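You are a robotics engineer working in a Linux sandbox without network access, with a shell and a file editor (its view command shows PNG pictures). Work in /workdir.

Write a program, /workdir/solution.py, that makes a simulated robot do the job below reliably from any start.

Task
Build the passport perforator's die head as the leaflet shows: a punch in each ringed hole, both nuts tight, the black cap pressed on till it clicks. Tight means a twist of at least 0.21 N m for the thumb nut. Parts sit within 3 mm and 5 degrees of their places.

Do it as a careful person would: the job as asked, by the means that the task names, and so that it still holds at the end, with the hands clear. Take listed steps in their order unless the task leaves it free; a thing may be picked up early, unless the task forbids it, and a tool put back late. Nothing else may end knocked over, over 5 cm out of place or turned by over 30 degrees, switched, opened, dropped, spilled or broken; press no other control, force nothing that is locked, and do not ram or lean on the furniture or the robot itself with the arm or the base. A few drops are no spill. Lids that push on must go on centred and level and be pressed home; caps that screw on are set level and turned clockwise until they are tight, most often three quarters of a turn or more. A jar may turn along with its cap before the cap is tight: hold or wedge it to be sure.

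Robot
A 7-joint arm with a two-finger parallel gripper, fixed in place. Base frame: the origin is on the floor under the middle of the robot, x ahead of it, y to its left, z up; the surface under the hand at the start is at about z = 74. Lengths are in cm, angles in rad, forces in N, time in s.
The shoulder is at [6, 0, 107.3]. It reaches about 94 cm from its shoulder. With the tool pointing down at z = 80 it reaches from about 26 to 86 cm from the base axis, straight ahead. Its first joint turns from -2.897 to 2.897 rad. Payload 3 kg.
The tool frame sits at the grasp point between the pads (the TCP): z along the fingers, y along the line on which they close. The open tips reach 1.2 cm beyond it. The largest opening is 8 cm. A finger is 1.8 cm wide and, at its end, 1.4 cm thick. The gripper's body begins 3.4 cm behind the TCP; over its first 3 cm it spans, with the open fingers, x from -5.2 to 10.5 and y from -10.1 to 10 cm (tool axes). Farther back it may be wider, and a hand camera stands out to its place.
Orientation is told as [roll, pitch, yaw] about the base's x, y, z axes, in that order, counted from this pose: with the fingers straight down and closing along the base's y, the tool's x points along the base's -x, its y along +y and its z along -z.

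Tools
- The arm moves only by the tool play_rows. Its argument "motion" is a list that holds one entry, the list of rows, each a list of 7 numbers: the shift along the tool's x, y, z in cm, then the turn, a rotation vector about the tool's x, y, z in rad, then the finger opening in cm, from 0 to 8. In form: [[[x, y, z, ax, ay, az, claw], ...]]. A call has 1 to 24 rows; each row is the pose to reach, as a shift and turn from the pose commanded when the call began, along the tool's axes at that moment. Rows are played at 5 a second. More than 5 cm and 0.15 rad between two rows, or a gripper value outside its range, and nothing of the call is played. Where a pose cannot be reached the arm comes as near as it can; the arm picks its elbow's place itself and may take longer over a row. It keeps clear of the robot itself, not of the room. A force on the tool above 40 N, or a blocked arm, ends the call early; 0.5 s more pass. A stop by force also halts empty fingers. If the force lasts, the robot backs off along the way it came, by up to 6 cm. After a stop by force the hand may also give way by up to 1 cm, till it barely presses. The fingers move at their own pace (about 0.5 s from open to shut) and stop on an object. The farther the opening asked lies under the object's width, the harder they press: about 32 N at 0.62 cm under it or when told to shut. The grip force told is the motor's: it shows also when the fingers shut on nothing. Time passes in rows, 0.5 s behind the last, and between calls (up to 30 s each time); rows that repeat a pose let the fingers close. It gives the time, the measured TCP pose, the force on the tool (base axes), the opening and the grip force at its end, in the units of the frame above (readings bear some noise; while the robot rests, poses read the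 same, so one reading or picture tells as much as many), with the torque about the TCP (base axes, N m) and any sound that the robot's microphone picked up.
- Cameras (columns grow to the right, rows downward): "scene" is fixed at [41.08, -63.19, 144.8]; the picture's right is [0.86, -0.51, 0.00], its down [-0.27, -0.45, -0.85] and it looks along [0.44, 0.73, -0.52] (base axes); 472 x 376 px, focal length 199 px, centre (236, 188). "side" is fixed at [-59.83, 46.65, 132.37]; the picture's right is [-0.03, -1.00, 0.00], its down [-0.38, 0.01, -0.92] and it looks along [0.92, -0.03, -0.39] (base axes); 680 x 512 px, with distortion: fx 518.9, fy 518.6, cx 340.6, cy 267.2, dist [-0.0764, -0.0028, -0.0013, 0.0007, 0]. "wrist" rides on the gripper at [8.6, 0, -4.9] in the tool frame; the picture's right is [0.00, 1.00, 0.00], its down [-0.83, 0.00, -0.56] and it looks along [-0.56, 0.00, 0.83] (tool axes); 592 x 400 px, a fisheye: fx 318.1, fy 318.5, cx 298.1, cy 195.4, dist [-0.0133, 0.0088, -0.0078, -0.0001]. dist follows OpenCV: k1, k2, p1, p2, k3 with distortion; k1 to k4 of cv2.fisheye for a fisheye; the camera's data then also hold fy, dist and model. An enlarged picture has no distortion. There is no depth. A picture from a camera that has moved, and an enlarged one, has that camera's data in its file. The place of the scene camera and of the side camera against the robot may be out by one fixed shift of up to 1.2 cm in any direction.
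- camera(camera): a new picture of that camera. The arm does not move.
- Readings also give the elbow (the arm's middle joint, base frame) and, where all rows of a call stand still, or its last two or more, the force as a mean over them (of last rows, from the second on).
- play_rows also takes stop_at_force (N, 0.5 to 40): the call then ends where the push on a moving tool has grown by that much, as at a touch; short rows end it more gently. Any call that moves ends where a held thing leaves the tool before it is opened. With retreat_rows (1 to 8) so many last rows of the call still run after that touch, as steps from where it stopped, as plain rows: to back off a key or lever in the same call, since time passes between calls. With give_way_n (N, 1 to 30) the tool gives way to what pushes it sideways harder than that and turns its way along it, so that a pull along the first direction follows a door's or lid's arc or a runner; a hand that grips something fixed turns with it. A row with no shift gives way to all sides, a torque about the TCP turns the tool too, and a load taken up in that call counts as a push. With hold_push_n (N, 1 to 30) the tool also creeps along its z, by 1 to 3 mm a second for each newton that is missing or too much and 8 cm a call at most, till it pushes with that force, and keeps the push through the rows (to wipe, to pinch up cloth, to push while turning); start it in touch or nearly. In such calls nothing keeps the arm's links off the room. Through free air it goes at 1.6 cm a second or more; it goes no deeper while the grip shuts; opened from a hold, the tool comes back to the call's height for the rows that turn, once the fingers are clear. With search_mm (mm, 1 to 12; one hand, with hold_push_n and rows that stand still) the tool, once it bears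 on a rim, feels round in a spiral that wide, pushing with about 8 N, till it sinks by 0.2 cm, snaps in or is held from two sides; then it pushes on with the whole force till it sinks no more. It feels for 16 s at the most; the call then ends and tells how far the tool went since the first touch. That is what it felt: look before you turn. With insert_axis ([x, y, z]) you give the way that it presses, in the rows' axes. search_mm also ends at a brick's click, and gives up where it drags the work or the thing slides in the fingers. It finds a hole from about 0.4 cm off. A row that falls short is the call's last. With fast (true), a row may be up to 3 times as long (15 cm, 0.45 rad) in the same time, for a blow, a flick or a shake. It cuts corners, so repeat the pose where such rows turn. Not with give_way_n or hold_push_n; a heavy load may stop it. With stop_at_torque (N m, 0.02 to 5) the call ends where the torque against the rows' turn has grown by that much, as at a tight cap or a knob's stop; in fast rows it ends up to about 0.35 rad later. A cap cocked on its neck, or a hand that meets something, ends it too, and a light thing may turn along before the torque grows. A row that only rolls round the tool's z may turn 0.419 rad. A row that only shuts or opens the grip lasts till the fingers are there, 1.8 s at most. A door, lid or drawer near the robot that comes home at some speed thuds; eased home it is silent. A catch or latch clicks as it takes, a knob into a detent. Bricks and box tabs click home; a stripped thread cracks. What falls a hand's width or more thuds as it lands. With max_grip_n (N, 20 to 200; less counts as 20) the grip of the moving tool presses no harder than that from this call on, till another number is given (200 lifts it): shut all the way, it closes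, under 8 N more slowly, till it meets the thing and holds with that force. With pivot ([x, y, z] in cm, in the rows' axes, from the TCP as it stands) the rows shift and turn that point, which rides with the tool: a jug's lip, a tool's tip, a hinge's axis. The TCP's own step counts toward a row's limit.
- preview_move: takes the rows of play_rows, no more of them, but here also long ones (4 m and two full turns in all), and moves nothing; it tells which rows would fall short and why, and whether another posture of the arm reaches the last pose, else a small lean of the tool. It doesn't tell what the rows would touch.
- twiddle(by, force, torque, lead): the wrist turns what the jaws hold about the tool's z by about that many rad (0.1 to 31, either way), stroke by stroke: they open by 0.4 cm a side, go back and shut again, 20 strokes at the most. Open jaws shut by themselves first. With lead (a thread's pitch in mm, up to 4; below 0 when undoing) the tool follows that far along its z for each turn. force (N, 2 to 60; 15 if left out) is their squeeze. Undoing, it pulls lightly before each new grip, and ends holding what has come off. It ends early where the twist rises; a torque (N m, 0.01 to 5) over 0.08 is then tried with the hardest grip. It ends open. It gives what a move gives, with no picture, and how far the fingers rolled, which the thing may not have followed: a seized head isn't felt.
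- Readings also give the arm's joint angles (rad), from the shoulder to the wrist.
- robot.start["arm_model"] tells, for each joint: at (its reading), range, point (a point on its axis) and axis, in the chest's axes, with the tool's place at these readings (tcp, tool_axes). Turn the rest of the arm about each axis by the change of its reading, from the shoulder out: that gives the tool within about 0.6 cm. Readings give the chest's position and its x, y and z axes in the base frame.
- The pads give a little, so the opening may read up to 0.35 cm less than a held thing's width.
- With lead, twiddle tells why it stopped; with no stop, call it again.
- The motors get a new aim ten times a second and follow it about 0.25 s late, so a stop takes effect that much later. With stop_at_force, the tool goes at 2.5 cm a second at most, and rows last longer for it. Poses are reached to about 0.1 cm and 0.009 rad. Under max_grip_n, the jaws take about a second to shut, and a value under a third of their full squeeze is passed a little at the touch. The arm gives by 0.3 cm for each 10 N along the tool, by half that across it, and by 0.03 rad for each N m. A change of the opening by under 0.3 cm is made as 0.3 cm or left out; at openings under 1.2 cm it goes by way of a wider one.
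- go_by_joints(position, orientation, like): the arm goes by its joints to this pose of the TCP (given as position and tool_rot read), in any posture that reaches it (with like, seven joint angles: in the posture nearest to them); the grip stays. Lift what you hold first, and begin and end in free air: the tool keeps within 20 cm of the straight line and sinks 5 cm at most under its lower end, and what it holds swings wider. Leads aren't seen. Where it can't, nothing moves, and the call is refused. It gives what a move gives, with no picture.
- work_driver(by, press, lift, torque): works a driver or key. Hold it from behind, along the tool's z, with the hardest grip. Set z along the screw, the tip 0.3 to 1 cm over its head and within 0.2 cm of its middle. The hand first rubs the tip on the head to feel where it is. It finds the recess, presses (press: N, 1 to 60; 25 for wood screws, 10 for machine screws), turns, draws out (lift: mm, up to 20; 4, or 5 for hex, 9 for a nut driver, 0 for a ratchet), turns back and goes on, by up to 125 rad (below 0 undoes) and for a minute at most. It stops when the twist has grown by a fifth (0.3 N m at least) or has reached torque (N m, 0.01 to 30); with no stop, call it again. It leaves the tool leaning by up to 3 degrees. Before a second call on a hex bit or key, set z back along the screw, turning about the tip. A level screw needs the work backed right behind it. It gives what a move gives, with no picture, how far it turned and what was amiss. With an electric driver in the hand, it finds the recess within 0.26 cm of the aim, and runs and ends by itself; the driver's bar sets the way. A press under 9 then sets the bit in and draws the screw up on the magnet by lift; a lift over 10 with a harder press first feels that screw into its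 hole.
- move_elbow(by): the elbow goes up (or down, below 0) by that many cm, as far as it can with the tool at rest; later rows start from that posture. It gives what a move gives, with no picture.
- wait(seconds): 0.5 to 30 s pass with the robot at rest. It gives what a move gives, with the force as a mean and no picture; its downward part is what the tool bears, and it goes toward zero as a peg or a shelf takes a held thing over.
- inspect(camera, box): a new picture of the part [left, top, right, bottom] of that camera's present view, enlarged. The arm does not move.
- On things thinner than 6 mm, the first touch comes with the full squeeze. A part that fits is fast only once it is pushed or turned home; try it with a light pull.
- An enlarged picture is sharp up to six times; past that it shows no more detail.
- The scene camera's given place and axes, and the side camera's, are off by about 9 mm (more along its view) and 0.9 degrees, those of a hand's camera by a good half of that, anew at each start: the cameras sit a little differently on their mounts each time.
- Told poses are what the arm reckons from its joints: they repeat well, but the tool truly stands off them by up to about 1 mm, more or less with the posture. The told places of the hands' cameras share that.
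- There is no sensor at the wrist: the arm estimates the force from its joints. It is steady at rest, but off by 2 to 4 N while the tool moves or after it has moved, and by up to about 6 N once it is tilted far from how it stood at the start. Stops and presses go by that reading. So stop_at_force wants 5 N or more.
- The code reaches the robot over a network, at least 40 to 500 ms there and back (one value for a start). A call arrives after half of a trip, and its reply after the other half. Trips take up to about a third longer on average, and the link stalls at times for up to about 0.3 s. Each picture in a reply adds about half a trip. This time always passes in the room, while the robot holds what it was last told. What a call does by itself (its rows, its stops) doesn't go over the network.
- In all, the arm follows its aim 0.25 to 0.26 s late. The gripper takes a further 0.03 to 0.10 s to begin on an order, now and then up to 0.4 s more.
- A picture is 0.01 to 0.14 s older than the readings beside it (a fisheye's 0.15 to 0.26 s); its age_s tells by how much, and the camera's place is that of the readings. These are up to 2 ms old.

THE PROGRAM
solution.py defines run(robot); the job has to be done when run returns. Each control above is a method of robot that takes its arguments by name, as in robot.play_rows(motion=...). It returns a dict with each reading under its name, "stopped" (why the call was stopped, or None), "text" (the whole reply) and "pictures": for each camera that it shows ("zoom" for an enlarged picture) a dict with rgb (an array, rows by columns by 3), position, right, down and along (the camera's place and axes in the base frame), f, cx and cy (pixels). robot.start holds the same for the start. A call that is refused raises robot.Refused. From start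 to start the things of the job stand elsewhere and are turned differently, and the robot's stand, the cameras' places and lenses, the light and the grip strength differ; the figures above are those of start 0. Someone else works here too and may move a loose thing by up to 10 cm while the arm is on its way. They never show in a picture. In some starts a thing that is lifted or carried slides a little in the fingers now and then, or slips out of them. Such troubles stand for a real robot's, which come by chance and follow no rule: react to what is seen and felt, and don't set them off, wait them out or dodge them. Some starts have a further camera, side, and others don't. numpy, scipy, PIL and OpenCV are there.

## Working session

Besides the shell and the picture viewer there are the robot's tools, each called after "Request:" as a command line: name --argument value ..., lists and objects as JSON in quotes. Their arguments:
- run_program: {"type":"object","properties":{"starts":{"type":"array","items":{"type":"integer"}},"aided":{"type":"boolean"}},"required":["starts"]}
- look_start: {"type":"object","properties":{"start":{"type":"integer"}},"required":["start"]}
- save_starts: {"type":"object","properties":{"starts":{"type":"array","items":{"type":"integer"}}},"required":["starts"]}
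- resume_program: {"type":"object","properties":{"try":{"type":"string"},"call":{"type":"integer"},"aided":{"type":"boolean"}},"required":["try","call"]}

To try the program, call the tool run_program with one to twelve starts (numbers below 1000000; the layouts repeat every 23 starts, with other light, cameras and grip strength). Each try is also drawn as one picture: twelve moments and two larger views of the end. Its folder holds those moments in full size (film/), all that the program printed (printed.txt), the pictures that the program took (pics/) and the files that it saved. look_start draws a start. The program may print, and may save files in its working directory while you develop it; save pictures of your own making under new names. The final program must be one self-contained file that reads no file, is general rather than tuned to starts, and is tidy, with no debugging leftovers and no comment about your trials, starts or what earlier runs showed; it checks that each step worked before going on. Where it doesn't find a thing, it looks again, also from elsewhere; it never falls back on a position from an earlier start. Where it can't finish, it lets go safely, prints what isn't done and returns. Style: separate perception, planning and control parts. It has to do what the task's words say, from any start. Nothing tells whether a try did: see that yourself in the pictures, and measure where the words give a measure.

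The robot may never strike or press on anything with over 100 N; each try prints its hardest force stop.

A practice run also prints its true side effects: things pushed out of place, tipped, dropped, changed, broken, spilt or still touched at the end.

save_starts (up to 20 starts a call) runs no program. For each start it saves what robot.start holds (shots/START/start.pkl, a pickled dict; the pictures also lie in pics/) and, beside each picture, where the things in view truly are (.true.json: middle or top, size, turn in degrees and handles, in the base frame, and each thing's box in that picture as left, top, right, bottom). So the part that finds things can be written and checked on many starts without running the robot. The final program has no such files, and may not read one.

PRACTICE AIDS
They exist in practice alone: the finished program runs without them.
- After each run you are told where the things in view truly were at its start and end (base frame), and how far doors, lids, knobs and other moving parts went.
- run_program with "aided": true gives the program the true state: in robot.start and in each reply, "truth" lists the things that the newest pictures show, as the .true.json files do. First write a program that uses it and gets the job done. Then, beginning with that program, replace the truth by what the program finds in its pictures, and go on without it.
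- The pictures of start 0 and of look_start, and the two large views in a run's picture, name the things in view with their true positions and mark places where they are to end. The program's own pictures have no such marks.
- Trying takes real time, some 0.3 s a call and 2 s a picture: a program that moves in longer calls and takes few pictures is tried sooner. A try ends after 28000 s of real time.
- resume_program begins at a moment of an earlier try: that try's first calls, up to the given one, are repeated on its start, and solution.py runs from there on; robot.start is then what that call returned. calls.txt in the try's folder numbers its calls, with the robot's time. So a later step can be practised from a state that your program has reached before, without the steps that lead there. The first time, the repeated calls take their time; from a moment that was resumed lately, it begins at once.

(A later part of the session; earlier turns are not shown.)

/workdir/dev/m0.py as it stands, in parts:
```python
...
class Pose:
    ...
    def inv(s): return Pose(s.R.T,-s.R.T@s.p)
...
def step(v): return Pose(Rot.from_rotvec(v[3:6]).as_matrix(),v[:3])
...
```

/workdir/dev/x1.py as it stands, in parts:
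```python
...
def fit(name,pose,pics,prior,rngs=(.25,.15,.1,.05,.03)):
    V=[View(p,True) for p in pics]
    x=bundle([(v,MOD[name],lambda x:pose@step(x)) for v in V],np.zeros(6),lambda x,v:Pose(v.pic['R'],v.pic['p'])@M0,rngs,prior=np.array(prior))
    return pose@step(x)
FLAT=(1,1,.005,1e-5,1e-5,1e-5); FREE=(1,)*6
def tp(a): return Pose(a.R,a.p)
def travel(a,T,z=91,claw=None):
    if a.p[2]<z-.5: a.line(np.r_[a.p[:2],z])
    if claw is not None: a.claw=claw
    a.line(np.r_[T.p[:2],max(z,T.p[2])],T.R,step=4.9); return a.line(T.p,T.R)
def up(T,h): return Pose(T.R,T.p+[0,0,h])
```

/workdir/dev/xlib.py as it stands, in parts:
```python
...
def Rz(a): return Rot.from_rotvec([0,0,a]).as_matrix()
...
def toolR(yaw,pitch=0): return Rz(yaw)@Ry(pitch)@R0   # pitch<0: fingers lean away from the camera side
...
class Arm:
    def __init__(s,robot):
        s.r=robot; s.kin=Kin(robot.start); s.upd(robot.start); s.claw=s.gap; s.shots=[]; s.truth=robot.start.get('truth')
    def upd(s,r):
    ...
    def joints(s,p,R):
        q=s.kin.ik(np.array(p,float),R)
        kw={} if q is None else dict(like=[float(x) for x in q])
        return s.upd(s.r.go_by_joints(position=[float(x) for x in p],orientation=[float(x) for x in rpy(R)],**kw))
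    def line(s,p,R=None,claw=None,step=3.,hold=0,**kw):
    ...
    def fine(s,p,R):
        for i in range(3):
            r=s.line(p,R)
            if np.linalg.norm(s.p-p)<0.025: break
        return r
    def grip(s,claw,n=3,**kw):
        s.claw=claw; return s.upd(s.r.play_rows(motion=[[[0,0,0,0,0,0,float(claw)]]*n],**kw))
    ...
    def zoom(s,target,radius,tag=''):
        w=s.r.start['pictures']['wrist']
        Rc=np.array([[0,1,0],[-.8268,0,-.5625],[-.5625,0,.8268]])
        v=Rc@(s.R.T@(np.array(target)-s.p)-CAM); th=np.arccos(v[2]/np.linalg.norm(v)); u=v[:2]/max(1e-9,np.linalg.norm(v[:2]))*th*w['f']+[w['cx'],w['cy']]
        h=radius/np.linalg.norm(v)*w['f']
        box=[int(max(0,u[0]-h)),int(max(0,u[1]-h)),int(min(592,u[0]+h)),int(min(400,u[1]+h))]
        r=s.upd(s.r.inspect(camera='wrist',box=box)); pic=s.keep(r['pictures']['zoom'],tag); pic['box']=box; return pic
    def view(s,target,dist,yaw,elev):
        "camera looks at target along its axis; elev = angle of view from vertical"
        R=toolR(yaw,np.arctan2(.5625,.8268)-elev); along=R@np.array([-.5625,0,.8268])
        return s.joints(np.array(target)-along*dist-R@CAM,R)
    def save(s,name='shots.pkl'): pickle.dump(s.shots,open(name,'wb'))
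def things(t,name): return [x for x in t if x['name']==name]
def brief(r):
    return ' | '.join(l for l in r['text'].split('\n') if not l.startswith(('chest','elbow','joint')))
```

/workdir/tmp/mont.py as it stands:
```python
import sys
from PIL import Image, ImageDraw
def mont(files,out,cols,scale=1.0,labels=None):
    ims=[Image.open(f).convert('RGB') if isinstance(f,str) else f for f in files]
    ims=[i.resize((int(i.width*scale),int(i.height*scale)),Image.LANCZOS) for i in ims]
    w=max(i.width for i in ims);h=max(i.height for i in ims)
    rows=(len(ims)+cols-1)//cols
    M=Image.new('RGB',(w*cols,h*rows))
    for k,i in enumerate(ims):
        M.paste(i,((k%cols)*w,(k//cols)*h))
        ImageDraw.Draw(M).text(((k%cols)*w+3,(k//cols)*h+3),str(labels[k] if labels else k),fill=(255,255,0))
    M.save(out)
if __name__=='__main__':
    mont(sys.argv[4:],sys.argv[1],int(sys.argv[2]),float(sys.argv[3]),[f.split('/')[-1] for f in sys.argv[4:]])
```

```bash
cd /workdir; sed -e 's/; the commanded pose.*//' -e 's/| ft_force[^|]*| mean/| mean/' -e 's/finger_//g' runs/006_start0/printed.txt | grep -v median | head -28 | cut -c1-260; cd tmp;  python3 -c "
from mont import *
import pickle
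S=pickle.load(open('../runs/006_start0/shots.pkl','rb'))
def m(idx,out,cols,sc=1): mont([Image.fromarray(S[i]['rgb']) for i in idx],out,cols,sc,[f'{i} {S[i][\"tag\"]}' for i in idx])
m([2,3,4,6,7,8,15,16,18,19,20,25],'a.png',4,.75)
"
```

```text
shoe [41.5383 42.2286 73.982 ] [-0.7136  0.7006]
die plate [33.5543 30.8604 74.051 ]
down time: 16.0 | position: [33.93, 29.93, 75.31] | tool_rot: [0.002, 0.002, 1.983] | ft_force: [0.7, -0.7, 1.8] | wrist_torque: [0.15, 0.13, 0.0] | gap: 7.2 | force: 0.0 None
close time: 17.8 | position: [33.92, 29.91, 75.33] | tool_rot: [0.0, 0.002, 1.983] | mean force: [0.58, -0.67, 2.15] | wrist_torque: [-0.02, 0.31, 0.0] | gap: 5.58 | force: 32.0 None
lifted time: 21.3 | position: [33.9, 29.87, 87.31] | tool_rot: [0.002, 0.002, 1.984] | mean force: [1.42, 0.76, -3.98] | wrist_torque: [-0.17, 0.02, -0.13] | gap: 5.58 | force: 32.3 None
over time: 30.2 | position: [40.87, 42.98, 84.84] | tool_rot: [-0.005, -0.002, -0.78] | mean force: [0.65, 0.86, -5.19] | wrist_torque: [-0.05, 0.12, -0.1] | gap: 5.58 | force: 31.9 None
in hand [-1.0198 -0.0457  1.277 ] [-0.9944 -0.0037  1.3215] [ 0.0014  0.0001 -0.0014]
insert time: 36.7 | position: [40.86, 42.95, 77.23] | tool_rot: [0.0, 0.0, -0.772] | ft_force: [1.0, 0.0, -3.9] | wrist_torque: [-0.06, 0.16, 0.06] | gap: 5.58 | force: 32.7 None
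want z 77.25315493005373
[{'name': 'die plate', 'centre': [41.6, 42.3, 76.1], 'size': [16.6, 5.6, 0.6], 'yaw': 136.0, 'tilt': 0, 'foot_top_z': [75.8, 76.4]}]
urethane spring [28.5347 50.4227 73.9999]
close time: 53.0 | position: [28.53, 50.44, 76.29] | tool_rot: [-0.005, 0.002, 0.794] | mean force: [3.03, 0.12, -0.98] | wrist_torque: [-0.05, 0.46, -0.17] | gap: 1.92 | force: 32.2 None
in hand [ 0.0044 -0.004   2.2901] [0.029  0.0148 2.2936] [-0.0003  0.0003  0.    ]
insert time: 64.2 | position: [36.59, 47.13, 80.78] | tool_rot: [0.007, 0.002, 0.806] | ft_force: [2.2, -1.6, 0.3] | wrist_torque: [0.15, 0.23, 0.0] | gap: 1.92 | force: 31.8 None
want z 80.77555532687155
[[36.6, 47.1, 77.6], [53.9, 36.6, 75.2]]
urethane spring [53.9001 36.7118 74.0005]
close time: 79.4 | position: [53.97, 36.67, 76.29] | tool_rot: [0.001, -0.007, 0.801] | mean force: [0.7, 0.06, -0.73] | wrist_torque: [-0.02, 0.17, -0.09] | gap: 1.8 | force: 32.1 None
in hand [0.0347 0.077  2.2894] [0.0316 0.0423 2.2891] [0.0066 0.0085 0.    ]
insert time: 89.8 | position: [46.7, 37.36, 83.51] | tool_rot: [0.002, 0.002, 0.799] | ft_force: [-0.2, 0.3, 0.2] | wrist_torque: [-0.13, -0.07, -0.06] | gap: 1.8 | force: 32.1 | stopped in row 8: the force on the tool changed by as much as was asked
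want z 80.77103980656698
[[36.6, 47.1, 77.6], [46.6, 37.3, 82.5]]
punch holder [18.4186 58.3875 75.0166]
down time: 103.6 | position: [18.1, 57.32, 76.31] | tool_rot: [-0.213, 0.003, 1.501] | ft_force: [2.2, 0.1, 1.3] | wrist_torque: [0.09, 0.28, 0.04] | gap: 7.2 | force: 0.1 None
close time: 105.3 | position: [18.08, 57.33, 76.33] | tool_rot: [-0.213, 0.003, 1.501] | mean force: [2.18, 0.14, 1.41] | wrist_torque: [0.14, 0.34, 0.03] | gap: 5.58 | force: 31.9 None
lifted time: 108.8 | position: [18.1, 57.32, 88.31] | tool_rot: [-0.213, 0.005, 1.501] | mean force: [1.19, 0.07, -2.06] | wrist_torque: [-0.04, 0.11, -0.06] | gap: 5.58 | force: 32.3 None
over time: 114.0 | position: [42.34, 41.53, 84.97] | tool_rot: [0.007, 0.004, 2.376] | mean force: [0.92, 0.04, -1.37] | wrist_torque: [-0.04, 0.08, -0.11] | gap: 5.58 | force: 31.5 None
in hand [-1.0824  0.0189  1.3363] [-1.0815 -0.0044  1.3657] [-0.0018  0.028  -0.0037]
```

View /workdir/tmp/a.png

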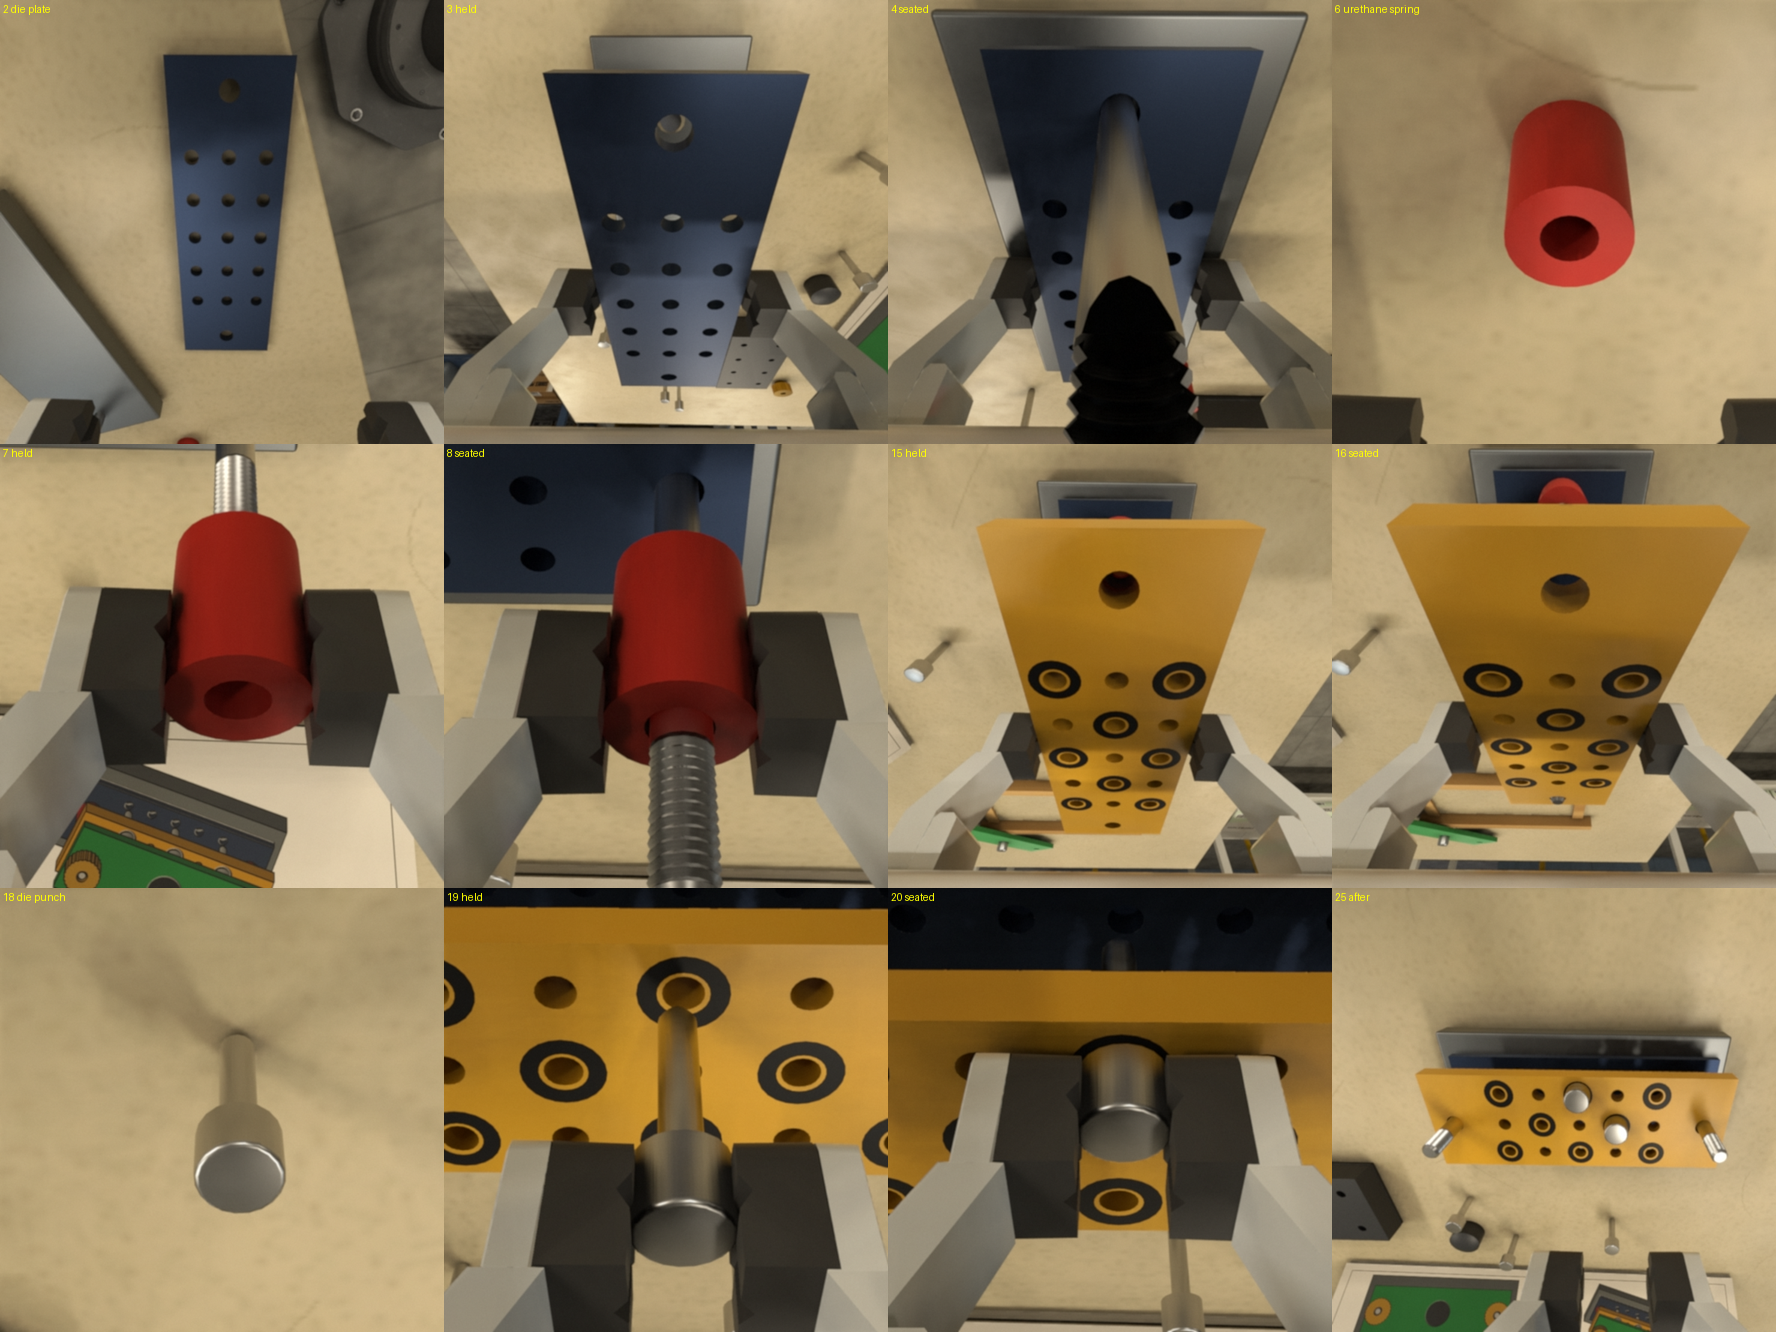

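```bash
cd /workdir/tmp;  python3 -c "
from mont import *
import pickle
S=pickle.load(open('../runs/006_start0/shots.pkl','rb'))
def m(idx,out,cols,sc=1): mont([Image.fromarray(S[i]['rgb']) for i in idx],out,cols,sc,[f'{i} {S[i][\"tag\"]}' for i in idx])
m([11,12,13],'a.png',3,.8)
"; cd ..; cat > solution.py <<'E'
import sys; sys.path.insert(0,'/workdir/dev')
from x1 import *
def run(robot):
    a=Arm(robot)
    def rel(rows,**kw):
        p0,R0_=a.p.copy(),a.R.copy(); r=a.upd(robot.play_rows(motion=[[list(map(float,x))+[8.0] for x in rows]],**kw)); return np.r_[R0_.T@(a.p-p0)*10,Rot.from_matrix(R0_.T@a.R).as_rotvec()*1000]
    np.set_printoptions(precision=1,suppress=True)
    a.joints([45,35,90],toolR(.7))
    q0=np.array(a.q)
    for name,seq in [('zero',[[0,0,0,0,0,0]]*2),('x.2',[[.02,0,0,0,0,0]]*6),('x-.2',[[-.02,0,0,0,0,0]]*8),('y.5',[[0,.05,0,0,0,0]]*4+[[0,-.05,0,0,0,0]]*4),('z10',[[0,0,1,0,0,0]]*3+[[0,0,-1,0,0,0]]*3),('ry4',[[0,0,0,0,.004,0]]*4)]:
        for d in seq: print(name,rel([d]),a.q)
    for k in range(2):
        print('z40 slow',rel([[0,0,.5*i,0,0,0] for i in range(1,9)]),a.last['ft_force']); print('hold',rel([[0]*6]*3)); print('back',rel([[0,0,-.5*i,0,0,0] for i in range(1,9)]),a.last['ft_force'])
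    for k in range(2):
        print('z40 guarded',rel([[0,0,.5*i,0,0,0] for i in range(1,9)],stop_at_force=8),a.last['ft_force']); print('back',rel([[0,0,-4,0,0,0]]),a.last['ft_force'])
    for yaw in(1.7,2.7,3.7,2.0,0,-1,.7):
        a.line([45,35,90],toolR(yaw)); pp,RR,_=a.kin.fk(a.q); print(yaw,a.p,np.round(a.q,2).tolist(),(pp-a.p)*10,a.last['stopped'])
    for p,yaw,pit in(([70,0,90],0,0),([83,0,90],0,0),([88,0,85],0,-.3),([93,-10,85],0,-.6),([80,-10,90],1.5,0),([80,-10,90],3,0),([93,-10,85],3,.6),([50,0,90],1.5,0),([30,30,90],1,0)):
        a.line(p,toolR(yaw,pit),step=4.9); pp,RR,_=a.kin.fk(a.q); print(p,a.p,np.round(a.q,2).tolist(),(pp-a.p)*10,a.last['stopped'],a.kin.ik(np.array(p,float),toolR(yaw,pit)) is not None)
    r=robot.preview_move(motion=[[[-70,0,0,0,0,0,8]]]); print(r)
    r=robot.preview_move(motion=[[[-10,0,0,0,0,0,8]]]); print({k:v for k,v in r.items() if k!='truth'})
E
```

```text
(no output)
```

View /workdir/tmp/a.png

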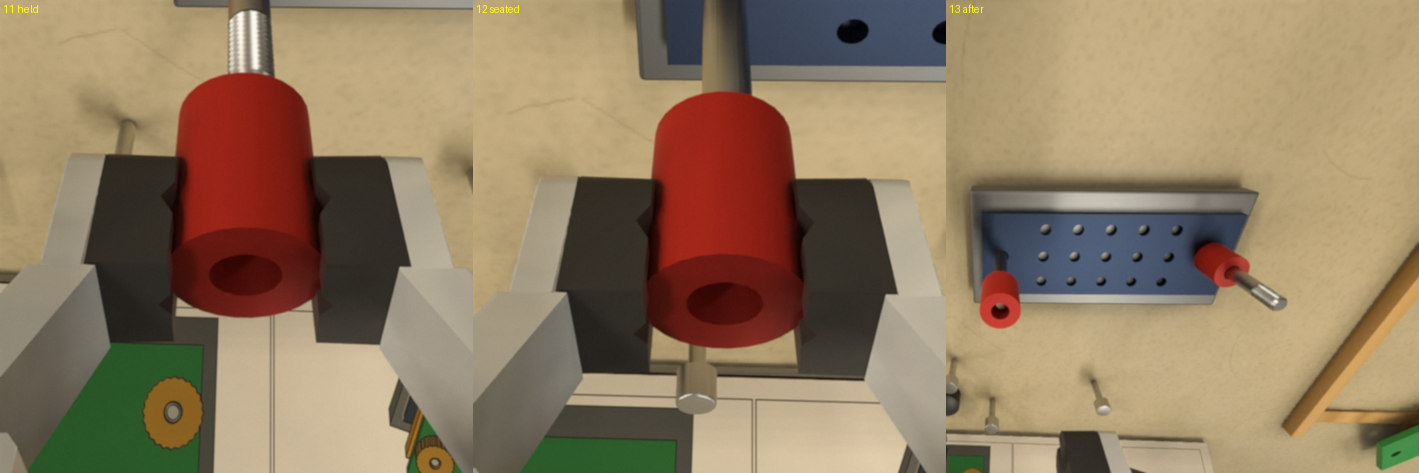

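Request:
run_program --starts '[0]'

```text
start 0: the program crashed; ended at 57 s after 46 calls; force stops 0; side effects: none; picture: runs/007_start0/film.png
truly, at the start (base frame, cm): die shoe middle [41.6, 42.2, 78.5], turned 136.0 degrees; die plate middle [33.6, 30.8, 74.3], turned -66.0 degrees; punch holder middle [18.3, 58.4, 75.5], turned 86.0 degrees; backing plate middle [25.2, 81.6, 75.9], turned -8.0 degrees; die punch middle [65.2, 18.5, 75.9], turned 161.0 degrees; die punch middle [49.4, 53.2, 75.9], turned -46.0 degrees; die punch middle [58.1, 48.2, 75.9], turned 131.0 degrees; die punch middle [69.1, 17.6, 75.9], turned 11.0 degrees; die punch middle [49.4, 25.3, 75.9], turned 96.0 degrees; die punch middle [46.3, 18.9, 75.9], turned 146.0 degrees; die punch middle [82.4, 34.1, 75.9], turned 5.0 degrees; die punch middle [57.0, 42.2, 75.9], turned -122.0 degrees; urethane spring middle [28.5, 50.4, 75.2], turned -178.0 degrees; urethane spring middle [53.9, 36.6, 75.2], turned 28.0 degrees; thumb nut middle [80.7, 28.9, 74.7], turned -3.0 degrees; thumb nut middle [59.2, 23.8, 74.7], turned 130.0 degrees
truly, at the end (base frame, cm): die shoe middle [41.6, 42.2, 78.5], turned 136.0 degrees; die plate middle [33.6, 30.8, 74.3], turned -66.0 degrees; punch holder middle [18.3, 58.4, 75.5], turned 86.0 degrees; backing plate middle [25.2, 81.6, 75.9], turned -8.0 degrees; die punch middle [65.2, 18.5, 75.9], turned 161.0 degrees; die punch middle [49.4, 53.2, 75.9], turned -46.0 degrees; die punch middle [58.1, 48.2, 75.9], turned 131.0 degrees; die punch middle [69.1, 17.6, 75.9], turned 11.0 degrees; die punch middle [49.4, 25.3, 75.9], turned 96.0 degrees; die punch middle [46.3, 18.9, 75.9], turned 146.0 degrees; die punch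 middle [82.4, 34.1, 75.9], turned 5.0 degrees; die punch middle [57.0, 42.2, 75.9], turned -122.0 degrees; urethane spring middle [28.5, 50.4, 75.2], turned -178.0 degrees; urethane spring middle [53.9, 36.6, 75.2], turned 28.0 degrees; thumb nut middle [80.7, 28.9, 74.7], turned -3.0 degrees; thumb nut middle [59.2, 23.8, 74.7], turned 130.0 degrees
.7  0.2  0.1  2.3 -0.   0.6  0.1]
y.5 [ 0.   0.9 -0.   0.   0.   0. ] [ 0.7  0.2  0.1  2.3 -0.   0.6  0.1]
y.5 [-0.2 -1.  -0.2  0.   0.   0. ] [ 0.7  0.2  0.1  2.3 -0.   0.6  0.1]
y.5 [0.1 0.1 0.1 0.  0.  0. ] [ 0.7  0.2  0.1  2.3 -0.   0.6  0.1]
y.5 [-0.1 -0.1 -0.1  0.   0.   0. ] [ 0.7  0.2  0.1  2.3 -0.   0.6  0.1]
y.5 [ 0.6 -1.2  0.4 -0.   2.  -0. ] [ 0.7  0.2  0.1  2.3 -0.   0.6  0.1]
z10 [-0.4  0.   9.9  0.   0.   0. ] [ 0.7  0.2  0.1  2.3 -0.   0.6  0.1]
z10 [-0.2  0.3  9.7  0.  -2.   0. ] [ 0.7  0.2  0.1  2.3 -0.   0.6  0.1]
z10 [0.2 0.1 9.6 0.  0.  0. ] [ 0.7  0.3  0.1  2.3 -0.   0.6  0.1]
z10 [ 0.  -0.3 -9.8  0.   0.   0. ] [ 0.7  0.2  0.1  2.3 -0.   0.6  0.1]
z10 [ 0.2  0.2 -9.9  0.   0.   0. ] [ 0.7  0.2  0.1  2.3 -0.   0.6  0.1]
z10 [ -0.  -0. -10.   0.   0.   0.] [ 0.7  0.2  0.1  2.3 -0.   0.6  0.1]
ry4 [0.  0.  0.1 0.  0.  0. ] [ 0.7  0.2  0.1  2.3 -0.   0.6  0.1]
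ry4 [-0.4 -0.  -0.2 -6.  11.  -0. ] [ 0.7  0.2  0.1  2.3 -0.   0.6  0. ]
ry4 [0.2 0.1 0.2 0.  2.  0. ] [ 0.7  0.2  0.1  2.3 -0.   0.6  0. ]
ry4 [-0.1  0.  -0.1  4.   7.   0. ] [ 0.7  0.2  0.1  2.3 -0.   0.7  0.1]
z40 slow [-0.2 -0.4 39.8  0.   0.   0. ] [0.8, 0.0, 0.3]
hold [-0.1  0.1 -0.2  0.   0.   0. ]
back [ -0.1   0.3 -39.8   0.    0.    0. ] [1.1, 1.0, -0.2]
z40 slow [-0.4  0.1 40.4  0.   0.   0. ] [1.1, -1.1, -0.5]
hold [ 0.1  0.1 -0.2  0.   0.   0. ]
back [  0.8  -0.4 -40.    0.    0.    0. ] [0.8, -0.7, -1.1]
z40 guarded [-0.4 -0.1 39.7  0.   0.   0. ] [1.2, -0.2, -1.0]
back [  0.2  -0.  -40.2   0.    0.    0. ] [1.3, 2.6, -1.6]
z40 guarded [ 0.2 -0.1 41.   0.   0.   0. ] [-0.3, -0.8, -0.9]
back [  0.5  -0.1 -40.3  -0.    0.    2. ] [0.8, -0.2, -0.2]
Traceback (most recent call last):
  File "solution.py", line 17, in run
    a.line([45,35,90],toolR(yaw)); pp,RR,_=a.kin.fk(a.q); print(yaw,a.p,np.round(a.q,2).tolist(),(pp-a.p)*10,a.last['stopped'])
    ~~~~~~^^^^^^^^^^^^^^^^^^^^^^^
  File "/workdir/dev/xlib.py", line 55, in line
    return s.upd(s.r.play_rows(motion=[rows],**kw))
                 ~~~~~~~~~~~~~^^^^^^^^^^^^^^^^^^^^
Refused: 8.01 is not a number from 0 to 8
```

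```bash
cd /workdir; sed -i 's/s.claw=s.gap;/s.claw=min(8.,s.gap);/' dev/xlib.py
cat > solution.py <<'E'
import sys; sys.path.insert(0,'/workdir/dev')
from x1 import *
def run(robot):
    a=Arm(robot); T=a.truth
    def P(tag,r): print(tag,brief(r).replace('finger_','')[:330],flush=True)
    try:
        S=Pose(Rz(np.radians(136)),[41.6,42.2,74]); pics=[]
        a.claw=8
        for yaw in(0.1,1.5): a.view(S([0,0,4]),30,yaw,.55); pics.append(a.zoom(S([0,0,4]),12,'shoe'))
        Hd=fit('punch holder',S@Pose(None,[0,0,4.9]),pics,FREE); print('holder',Hd.p); S=Pose(Rz(np.arctan2(Hd.R[1,0],Hd.R[0,0])),Hd([0,0,-4.9]))
        def pick(name,c,h,width,yaw):
            G=Pose(None,[c[0],c[1],74]); g=Pose(toolR(yaw),G([0,0,h]))
            travel(a,up(g,5),claw=width+1.4); G=fit(name,G,[a.zoom(G([0,0,1.5]),3.5,name)],FLAT)
            g=Pose(toolR(yaw),G([0,0,h])); a.line(g.p,g.R); a.fine(g.p,g.R); P('close',a.grip(0,4)); H=tp(a).inv()@G; H.p[1]=0; return H
        def put(name,H,goal,depth,yaw2,f=7):
            t0=Pose(toolR(yaw2),[0,0,0]); t0.p=goal+[0,0,.6]-t0.R@H.p; travel(a,t0,z=89)
            H2=tp(a).inv()@fit(name,tp(a)@H,[a.zoom(tp(a)(H([0,0,1.2])),3,'held')],(.02,.02,.005,.01,.01,1e-5),(.1,.05,.03)); print('in hand',H.p,H2.p)
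            t0.p=goal+[0,0,.6]-t0.R@H2.p; a.fine(t0.p,t0.R)
            P('insert',a.line(t0.p-[0,0,.6+depth],step=.4,stop_at_force=f)); print('want z',t0.p[2]-.6-depth)
        for c,(i,j) in(((65.2,18.5),(-2,1)),((49.4,53.2),(-2,-1)),((58.1,48.2),(2,-1)),((57,42.2),(2,1))):
            H=pick('die punch',c,4.1,1.3,np.arctan2(c[1],c[0]-6)); put('die punch',H,Hd([i*2.1,j*1.8,1]),1.7,.8); a.grip(2,4)
        # backing plate by its shank
        G=Pose(Rz(np.radians(-8)),[25.2,81.6,75.1]); az=np.arctan2(81.6,19.2)
        a.line(a.p+[0,0,10]); a.line([20,62,95],toolR(az,-.2)); a.claw=3.5
        print(things(a.truth,'backing plate'))
        best=None; pic=a.zoom(G.p,10,'backing')
        a.line([20,68,90],toolR(az,-.3)); pic2=a.zoom(G.p,10,'backing')
        for rx in(-.1,0,.1):
          for ry in(-.1,.1):
            F=fit('backing plate',G@step(np.array([0,0,0,rx,ry,0])),[pic,pic2],FREE,(.6,.4,.25,.15,.1,.05)); print(F.p,F.R[:,2])
    finally: a.save()
E
```

```text
(no output)
```

Request:
resume_program --try "006_start0" --call 124 --aided true

```text
start 0: the program crashed; ended at 182 s after 1 calls; force stops 0; side effects: none; picture: runs/008_start0/film.png
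truly, at the start (base frame, cm): die shoe middle [41.6, 42.2, 78.5], turned 136.0 degrees; die plate middle [33.6, 30.8, 74.3], turned -66.0 degrees; punch holder middle [18.3, 58.4, 75.5], turned 86.0 degrees; backing plate middle [25.2, 81.6, 75.9], turned -8.0 degrees; die punch middle [65.2, 18.5, 75.9], turned 161.0 degrees; die punch middle [49.4, 53.2, 75.9], turned -46.0 degrees; die punch middle [58.1, 48.2, 75.9], turned 131.0 degrees; die punch middle [69.1, 17.6, 75.9], turned 11.0 degrees; die punch middle [49.4, 25.3, 75.9], turned 96.0 degrees; die punch middle [46.3, 18.9, 75.9], turned 146.0 degrees; die punch middle [82.4, 34.1, 75.9], turned 5.0 degrees; die punch middle [57.0, 42.2, 75.9], turned -122.0 degrees; urethane spring middle [28.5, 50.4, 75.2], turned -178.0 degrees; urethane spring middle [53.9, 36.6, 75.2], turned 28.0 degrees; thumb nut middle [80.7, 28.9, 74.7], turned -3.0 degrees; thumb nut middle [59.2, 23.8, 74.7], turned 130.0 degrees
truly, at the end (base frame, cm): die shoe middle [41.6, 42.2, 78.5], turned 136.0 degrees; die plate middle [41.6, 42.3, 76.1], turned 136.0 degrees; punch holder middle [41.6, 42.2, 79.4], turned 136.0 degrees; backing plate middle [25.2, 81.6, 75.9], turned -8.0 degrees; die punch middle [65.2, 18.5, 75.9], turned 161.0 degrees; die punch middle [49.4, 53.2, 75.9], turned -46.0 degrees; die punch middle [58.1, 48.2, 75.9], turned 131.0 degrees; die punch middle [69.1, 17.6, 75.9], turned 11.0 degrees; die punch middle [40.3, 40.9, 79.0], turned 112.0 degrees; die punch middle [40.2, 43.6, 79.0], turned 163.0 degrees; die punch middle [82.4, 34.1, 75.9], turned 5.0 degrees; die punch middle [57.0, 42.2, 75.9], turned -122.0 degrees; urethane spring middle [36.6, 47.1, 77.6], turned -180.0 degrees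; urethane spring middle [46.5, 37.3, 77.6], turned 31.0 degrees; thumb nut middle [80.7, 28.9, 74.7], turned -3.0 degrees; thumb nut middle [59.2, 23.8, 74.7], turned 130.0 degrees
Traceback (most recent call last):
  File "solution.py", line 9, in run
    for yaw in(0.1,1.5): a.view(S([0,0,4]),30,yaw,.55); pics.append(a.zoom(S([0,0,4]),12,'shoe'))
                                                                    ~~~~~~^^^^^^^^^^^^^^^^^^^^^^
  File "/workdir/dev/xlib.py", line 68, in zoom
    w=s.r.start['pictures']['wrist']
      ~~~~~~~~~~~~~~~~~~~~~^^^^^^^^^
KeyError: 'wrist'
```

```bash
cd /workdir; sed -i "s/w=s.r.start\['pictures'\]\['wrist'\]/w=dict(f=318.1,cx=298.1,cy=195.4)/" dev/xlib.py; cat > tmp/t5.py <<'E'
import sys; sys.path.insert(0,'/workdir/dev')
from x1 import *
S=pickle.load(open('runs/005_start0/shots.pkl','rb'))
G=Pose(Rz(np.radians(-8)),[25.2,81.6,75.1])
for rx in(-.08,.08):
  for ry in(-.1,.1):
    F=fit('backing plate',G@step(np.array([0,0,0,rx,ry,0])),[S[37],S[39],S[41]],FREE,(.6,.4,.25,.15,.1,.05)); print(F.p,Rot.from_matrix(F.R).as_rotvec())
    if rx<0 and ry<0 or True: last=F
pickle.dump((F.R,F.p),open('tmp/F.pkl','wb'))
from PIL import Image
im=Image.fromarray(S[42]['rgb'][150:420,200:460]).resize((780,810),Image.BICUBIC)
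S6=pickle.load(open('runs/006_start0/shots.pkl','rb'))
im2=Image.fromarray(S6[19]['rgb'][90:360,180:440]).resize((780,810),Image.BICUBIC)
Image.fromarray(np.hstack([np.array(im),np.array(im2)])).resize((1040,540)).save('tmp/a.png')
E
python3 tmp/t5.py
```

```text
median px [0.2, 0.82, 0.34]
[25.233  81.5141 74.9814] [-0.0899 -0.0938 -0.1424]
median px [1.37, 1.33, 1.86]
[25.1569 81.8059 74.9858] [ 0.0327  0.0179 -0.1357]
median px [0.2, 0.82, 0.34]
[25.233  81.5141 74.9814] [-0.0899 -0.0938 -0.1424]
median px [1.35, 1.57, 1.99]
[25.148  81.7887 74.9016] [ 0.13    0.0173 -0.1198]
```

View /workdir/tmp/a.png

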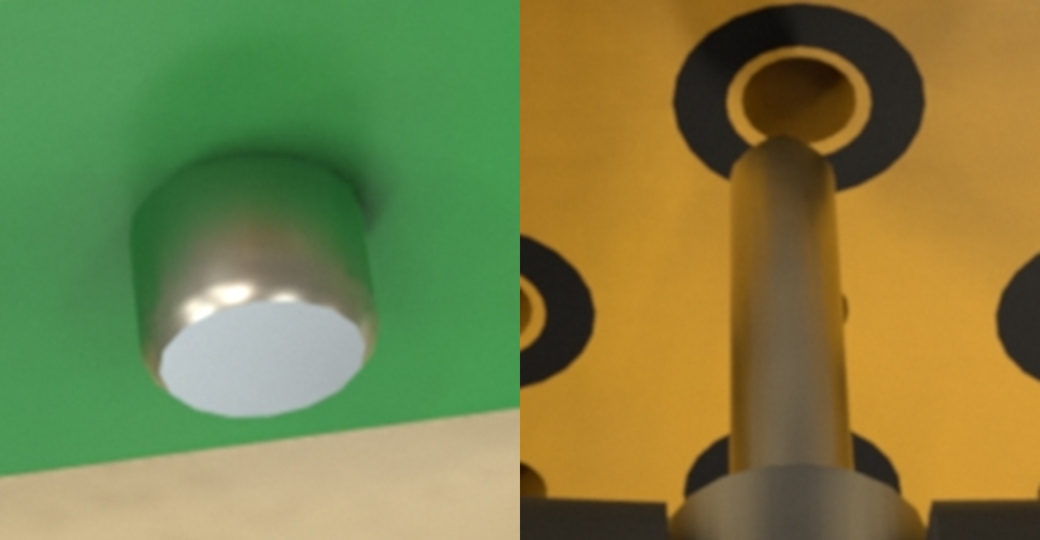

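```bash
cd /workdir; python3 - <<'E'
s=open('solution.py').read()
i=s.index('        # backing plate by its shank')
s=s[:i]+'''        G=Pose(Rot.from_rotvec([-0.0899,-0.0938,-0.1424]).as_matrix(),[25.233,81.55,75.05]); az=np.arctan2(81.6,19.2)
        a.line(a.p+[0,0,10]); a.line([20,62,95],toolR(az,-.2),claw=3.5)
        g=Pose(G.R@toolR(az+.14,-.3),G([0,0,.6+1.55])); travel(a,up(g,10),z=88); G=fit('backing plate',G,[a.zoom(G.p,9,'backing')],FREE); print(G.p)
        g=Pose(G.R@toolR(az+.14,-.3),G([0,0,.6+1.55])+[0,0,0]); g.p=g.p-g.R[:,2]*0+G.R@Rz(az+.14)@[-.25,0,0]
        P('down',a.line(g.p,g.R,stop_at_force=10)); print(g.p); P('close',a.grip(0,4)); H=tp(a).inv()@G
        a.line(a.p+[0,0,12]); P('lifted',a.upd(robot.wait(seconds=1)))
        t0=S@Pose(Rz(np.pi),[0,0,9.8])@H.inv(); a.line([30,55,92]); travel(a,t0,z=90)
        H2=tp(a).inv()@fit('backing plate',tp(a)@H,[a.zoom(tp(a)([0,0,1.5]),9,'held')],FREE,(.4,.3,.15,.1,.05,.03)); print('in hand',H.p,H2.p,Rot.from_matrix(H.R.T@H2.R).as_rotvec())
        t0=S@Pose(Rz(np.pi),[0,0,9.8])@H2.inv(); a.fine(t0.p,t0.R)
        P('insert',a.line(t0.p-[0,0,2.8],step=.5,stop_at_force=8)); print('want z',t0.p[2]-2.8)
        a.grip(3.5,4); a.line(a.p+[0,0,12]); a.zoom(S([0,0,7]),11,'after'); print(things(a.truth,'backing plate'))
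        H=pick('thumb nut',(59.2,23.8),1.65,2.8,.4)
        put('thumb nut',H,S([7,0,9]),1.2,.8,f=6); a.zoom(tp(a)([0,0,1.5]),3,'seated')
        for k in range(5):
            r=a.upd(robot.twiddle(by=25,lead=1.25,torque=.3)); print(r['text'].split('chest')[0].replace('\\n',' | '),r['stopped'],[k for k in r if k not in a.r.start],things(a.truth,'thumb nut')); a.zoom(tp(a)([0,0,1.5]),3,'nut')
            if r['stopped']: break
    finally: a.save()
'''
open('solution.py','w').write(s)
E
```

```text
(no output)
```

Request:
resume_program --try "006_start0" --call 124 --aided true

```text
start 0: the program ran to its end; ended at 359 s after 112 calls; force stops 0; side effects: none; picture: runs/009_start0/film.png
truly, at the start (base frame, cm): die shoe middle [41.6, 42.2, 78.5], turned 136.0 degrees; die plate middle [33.6, 30.8, 74.3], turned -66.0 degrees; punch holder middle [18.3, 58.4, 75.5], turned 86.0 degrees; backing plate middle [25.2, 81.6, 75.9], turned -8.0 degrees; die punch middle [65.2, 18.5, 75.9], turned 161.0 degrees; die punch middle [49.4, 53.2, 75.9], turned -46.0 degrees; die punch middle [58.1, 48.2, 75.9], turned 131.0 degrees; die punch middle [69.1, 17.6, 75.9], turned 11.0 degrees; die punch middle [49.4, 25.3, 75.9], turned 96.0 degrees; die punch middle [46.3, 18.9, 75.9], turned 146.0 degrees; die punch middle [82.4, 34.1, 75.9], turned 5.0 degrees; die punch middle [57.0, 42.2, 75.9], turned -122.0 degrees; urethane spring middle [28.5, 50.4, 75.2], turned -178.0 degrees; urethane spring middle [53.9, 36.6, 75.2], turned 28.0 degrees; thumb nut middle [80.7, 28.9, 74.7], turned -3.0 degrees; thumb nut middle [59.2, 23.8, 74.7], turned 130.0 degrees
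truly, at the end (base frame, cm): die shoe middle [41.6, 42.1, 78.5], turned 136.0 degrees; die plate middle [41.6, 42.2, 76.1], turned 136.0 degrees; punch holder middle [41.6, 42.1, 79.4], turned 135.0 degrees; backing plate middle [41.7, 42.1, 82.1], turned -44.0 degrees; die punch middle [43.3, 37.9, 79.0], turned -97.0 degrees; die punch middle [45.8, 40.4, 79.0], turned -160.0 degrees; die punch middle [39.9, 46.3, 79.0], turned 36.0 degrees; die punch middle [69.1, 17.6, 75.9], turned 11.0 degrees; die punch middle [40.3, 40.8, 79.0], turned 19.0 degrees; die punch middle [40.1, 43.6, 79.0], turned -127.0 degrees; die punch middle [82.4, 34.1, 75.9], turned 5.0 degrees; die punch middle [37.4, 43.8, 79.0], turned 4.0 degrees; urethane spring middle [36.5, 47.0, 77.6], turned -177.0 degrees; urethane spring middle [46.6, 37.2, 77.6], turned 31.0 degrees; thumb nut middle [80.7, 28.9, 74.7], turned -3.0 degrees; thumb nut middle [29.4, 61.6, 74.7], turned 153.0 degrees
 | position: [24.9, 81.53, 77.2] | tool_rot: [-0.112, -0.229, 1.367] | ft_force: [1.2, 2.1, 0.9] | wrist_torque: [-0.2, 0.2, -0.01] | gap: 3.54 | force: 0.0
[24.9564 81.5031 77.1543]
close time: 295.4 | position: [24.91, 81.54, 77.24] | tool_rot: [-0.108, -0.222, 1.367] | ft_force: [2.5, 1.8, 1.0] | mean force: [2.33, 1.9, 0.99] | wrist_torque: [-0.12, 0.23, 0.01] | gap: 1.56 | force: 31.5
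lifted time: 299.0 | position: [24.88, 81.5, 89.16] | tool_rot: [-0.105, -0.225, 1.366] | ft_force: [2.0, 0.1, -5.6] | mean force: [1.94, 0.19, -5.56] | wrist_torque: [-0.04, 0.1, -0.08] | gap: 1.56 | force: 32.1
median px [0.22]
in hand [ 0.4363 -0.0511  2.2118] [0.4695 0.0129 2.1602] [ 0.0099 -0.0016 -0.0018]
insert time: 311.0 | position: [41.54, 42.05, 83.45] | tool_rot: [0.002, -0.286, 0.705] | ft_force: [1.3, -0.4, -2.5] | wrist_torque: [0.03, 0.24, 0.1] | gap: 1.56 | force: 31.7 | stopped in row 6: the force on the tool changed by as much as was asked; the commanded pose now lies on the row's line, as far along as the tool got
want z 83.21290717047302
[{'name': 'backing plate', 'centre': [41.7, 42.1, 82.1], 'size': [16.6, 5.6, 1.7], 'yaw': -44.0, 'tilt': 0, 'foot_top_z': [81.3, 83.0]}]
median px [1.24]
close time: 325.1 | position: [59.24, 23.95, 75.63] | tool_rot: [0.002, 0.007, 0.394] | ft_force: [-0.2, -0.5, -1.6] | mean force: [-0.12, -0.54, -1.64] | wrist_torque: [0.06, 0.05, -0.1] | gap: 2.67 | force: 32.2
median px [0.69]
in hand [0.0073 0.     1.6293] [ 0.0078 -0.0026  1.6286]
insert time: 335.5 | position: [36.64, 47.1, 84.51] | tool_rot: [0.005, 0.0, 0.794] | ft_force: [2.4, 1.3, -1.3] | wrist_torque: [-0.28, 0.23, -0.07] | gap: 2.67 | force: 31.7 | stopped in row 4: the force on the tool changed by as much as was asked; the commanded pose now lies on the row's line, as far along as the tool got
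want z 83.43689548227775
time: 358.0 | position: [36.61, 47.21, 84.3] | tool_rot: [0.005, 0.006, 1.671] | ft_force: [0.7, 0.2, 0.8] | mean force: [0.8, 0.1, 0.81] | wrist_torque: [-0.11, 0.17, -0.16] | finger_gap: 0.0 | finger_force: 6.7 | joint angles: [1.058, 0.407, -0.061, 2.169, 0.045, 0.572, -0.707] | elbow: [16.29, 17.2, 133.12] |  the grip shut on nothing ['mean force', 'fingers rolled', 'strokes'] [{'name': 'thumb nut', 'centre': [80.7, 28.9, 74.7], 'size': [2.8, 2.8, 1.5], 'yaw': -3.0, 'tilt': 0, 'foot_top_z': [74.0, 75.5]}, {'name': 'thumb nut', 'centre': [29.4, 61.6, 74.7], 'size': [2.8, 2.8, 1.5], 'yaw': 153.0, 'tilt': 0, 'foot_top_z': [74.0, 75.5]}]
```

```bash
cd /workdir; tail -5 runs/009_start0/calls.txt; grep -E "^insert|^want" runs/009_start0/printed.txt | cut -c1-170 | head -8; cd tmp;  python3 -c "
from mont import *
import pickle
S=pickle.load(open('../runs/009_start0/shots.pkl','rb'))
print([(i,s['tag']) for i,s in enumerate(S)])
def m(idx,out,cols,sc=1): mont([Image.fromarray(S[i]['rgb']) for i in idx],out,cols,sc,[f'{i} {S[i][\"tag\"]}' for i in idx])
m([11,12,14,15,16],'a.png',3,.9)
"
```

```text
232 333.9 s play_rows
233 335.5 s play_rows
234 335.8 s inspect
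235 358.0 s twiddle
236 358.3 s inspect
insert time: 206.5 | position: [43.37, 37.91, 82.36] | tool_rot: [0.002, 0.0, 0.807] | ft_force: [-0.5, 0.8, 0.2] | wrist_torque: [-0.05, -0.05, 0.04] | gap: 1.14 | force
want z 82.33556727321859
insert time: 230.9 | position: [45.97, 40.65, 82.28] | tool_rot: [0.003, -0.004, 0.799] | ft_force: [2.6, -0.2, -1.4] | wrist_torque: [-0.03, 0.23, 0.05] | gap: 1.17 | fo
want z 82.27028812292588
insert time: 254.2 | position: [39.97, 46.51, 82.31] | tool_rot: [-0.003, 0.003, 0.808] | ft_force: [2.9, 0.1, 1.2] | wrist_torque: [-0.07, 0.29, 0.04] | gap: 1.14 | forc
want z 82.31141171199505
insert time: 278.9 | position: [37.42, 43.84, 82.29] | tool_rot: [0.002, 0.002, 0.801] | ft_force: [0.3, -0.2, -0.2] | wrist_torque: [0.0, 0.02, 0.08] | gap: 1.14 | force
want z 82.32471577375956
[(0, 'shoe'), (1, 'shoe'), (2, 'die punch'), (3, 'held'), (4, 'die punch'), (5, 'held'), (6, 'die punch'), (7, 'held'), (8, 'die punch'), (9, 'held'), (10, 'backing'), (11, 'held'), (12, 'after'), (13, 'thumb nut'), (14, 'held'), (15, 'seated'), (16, 'nut')]
```

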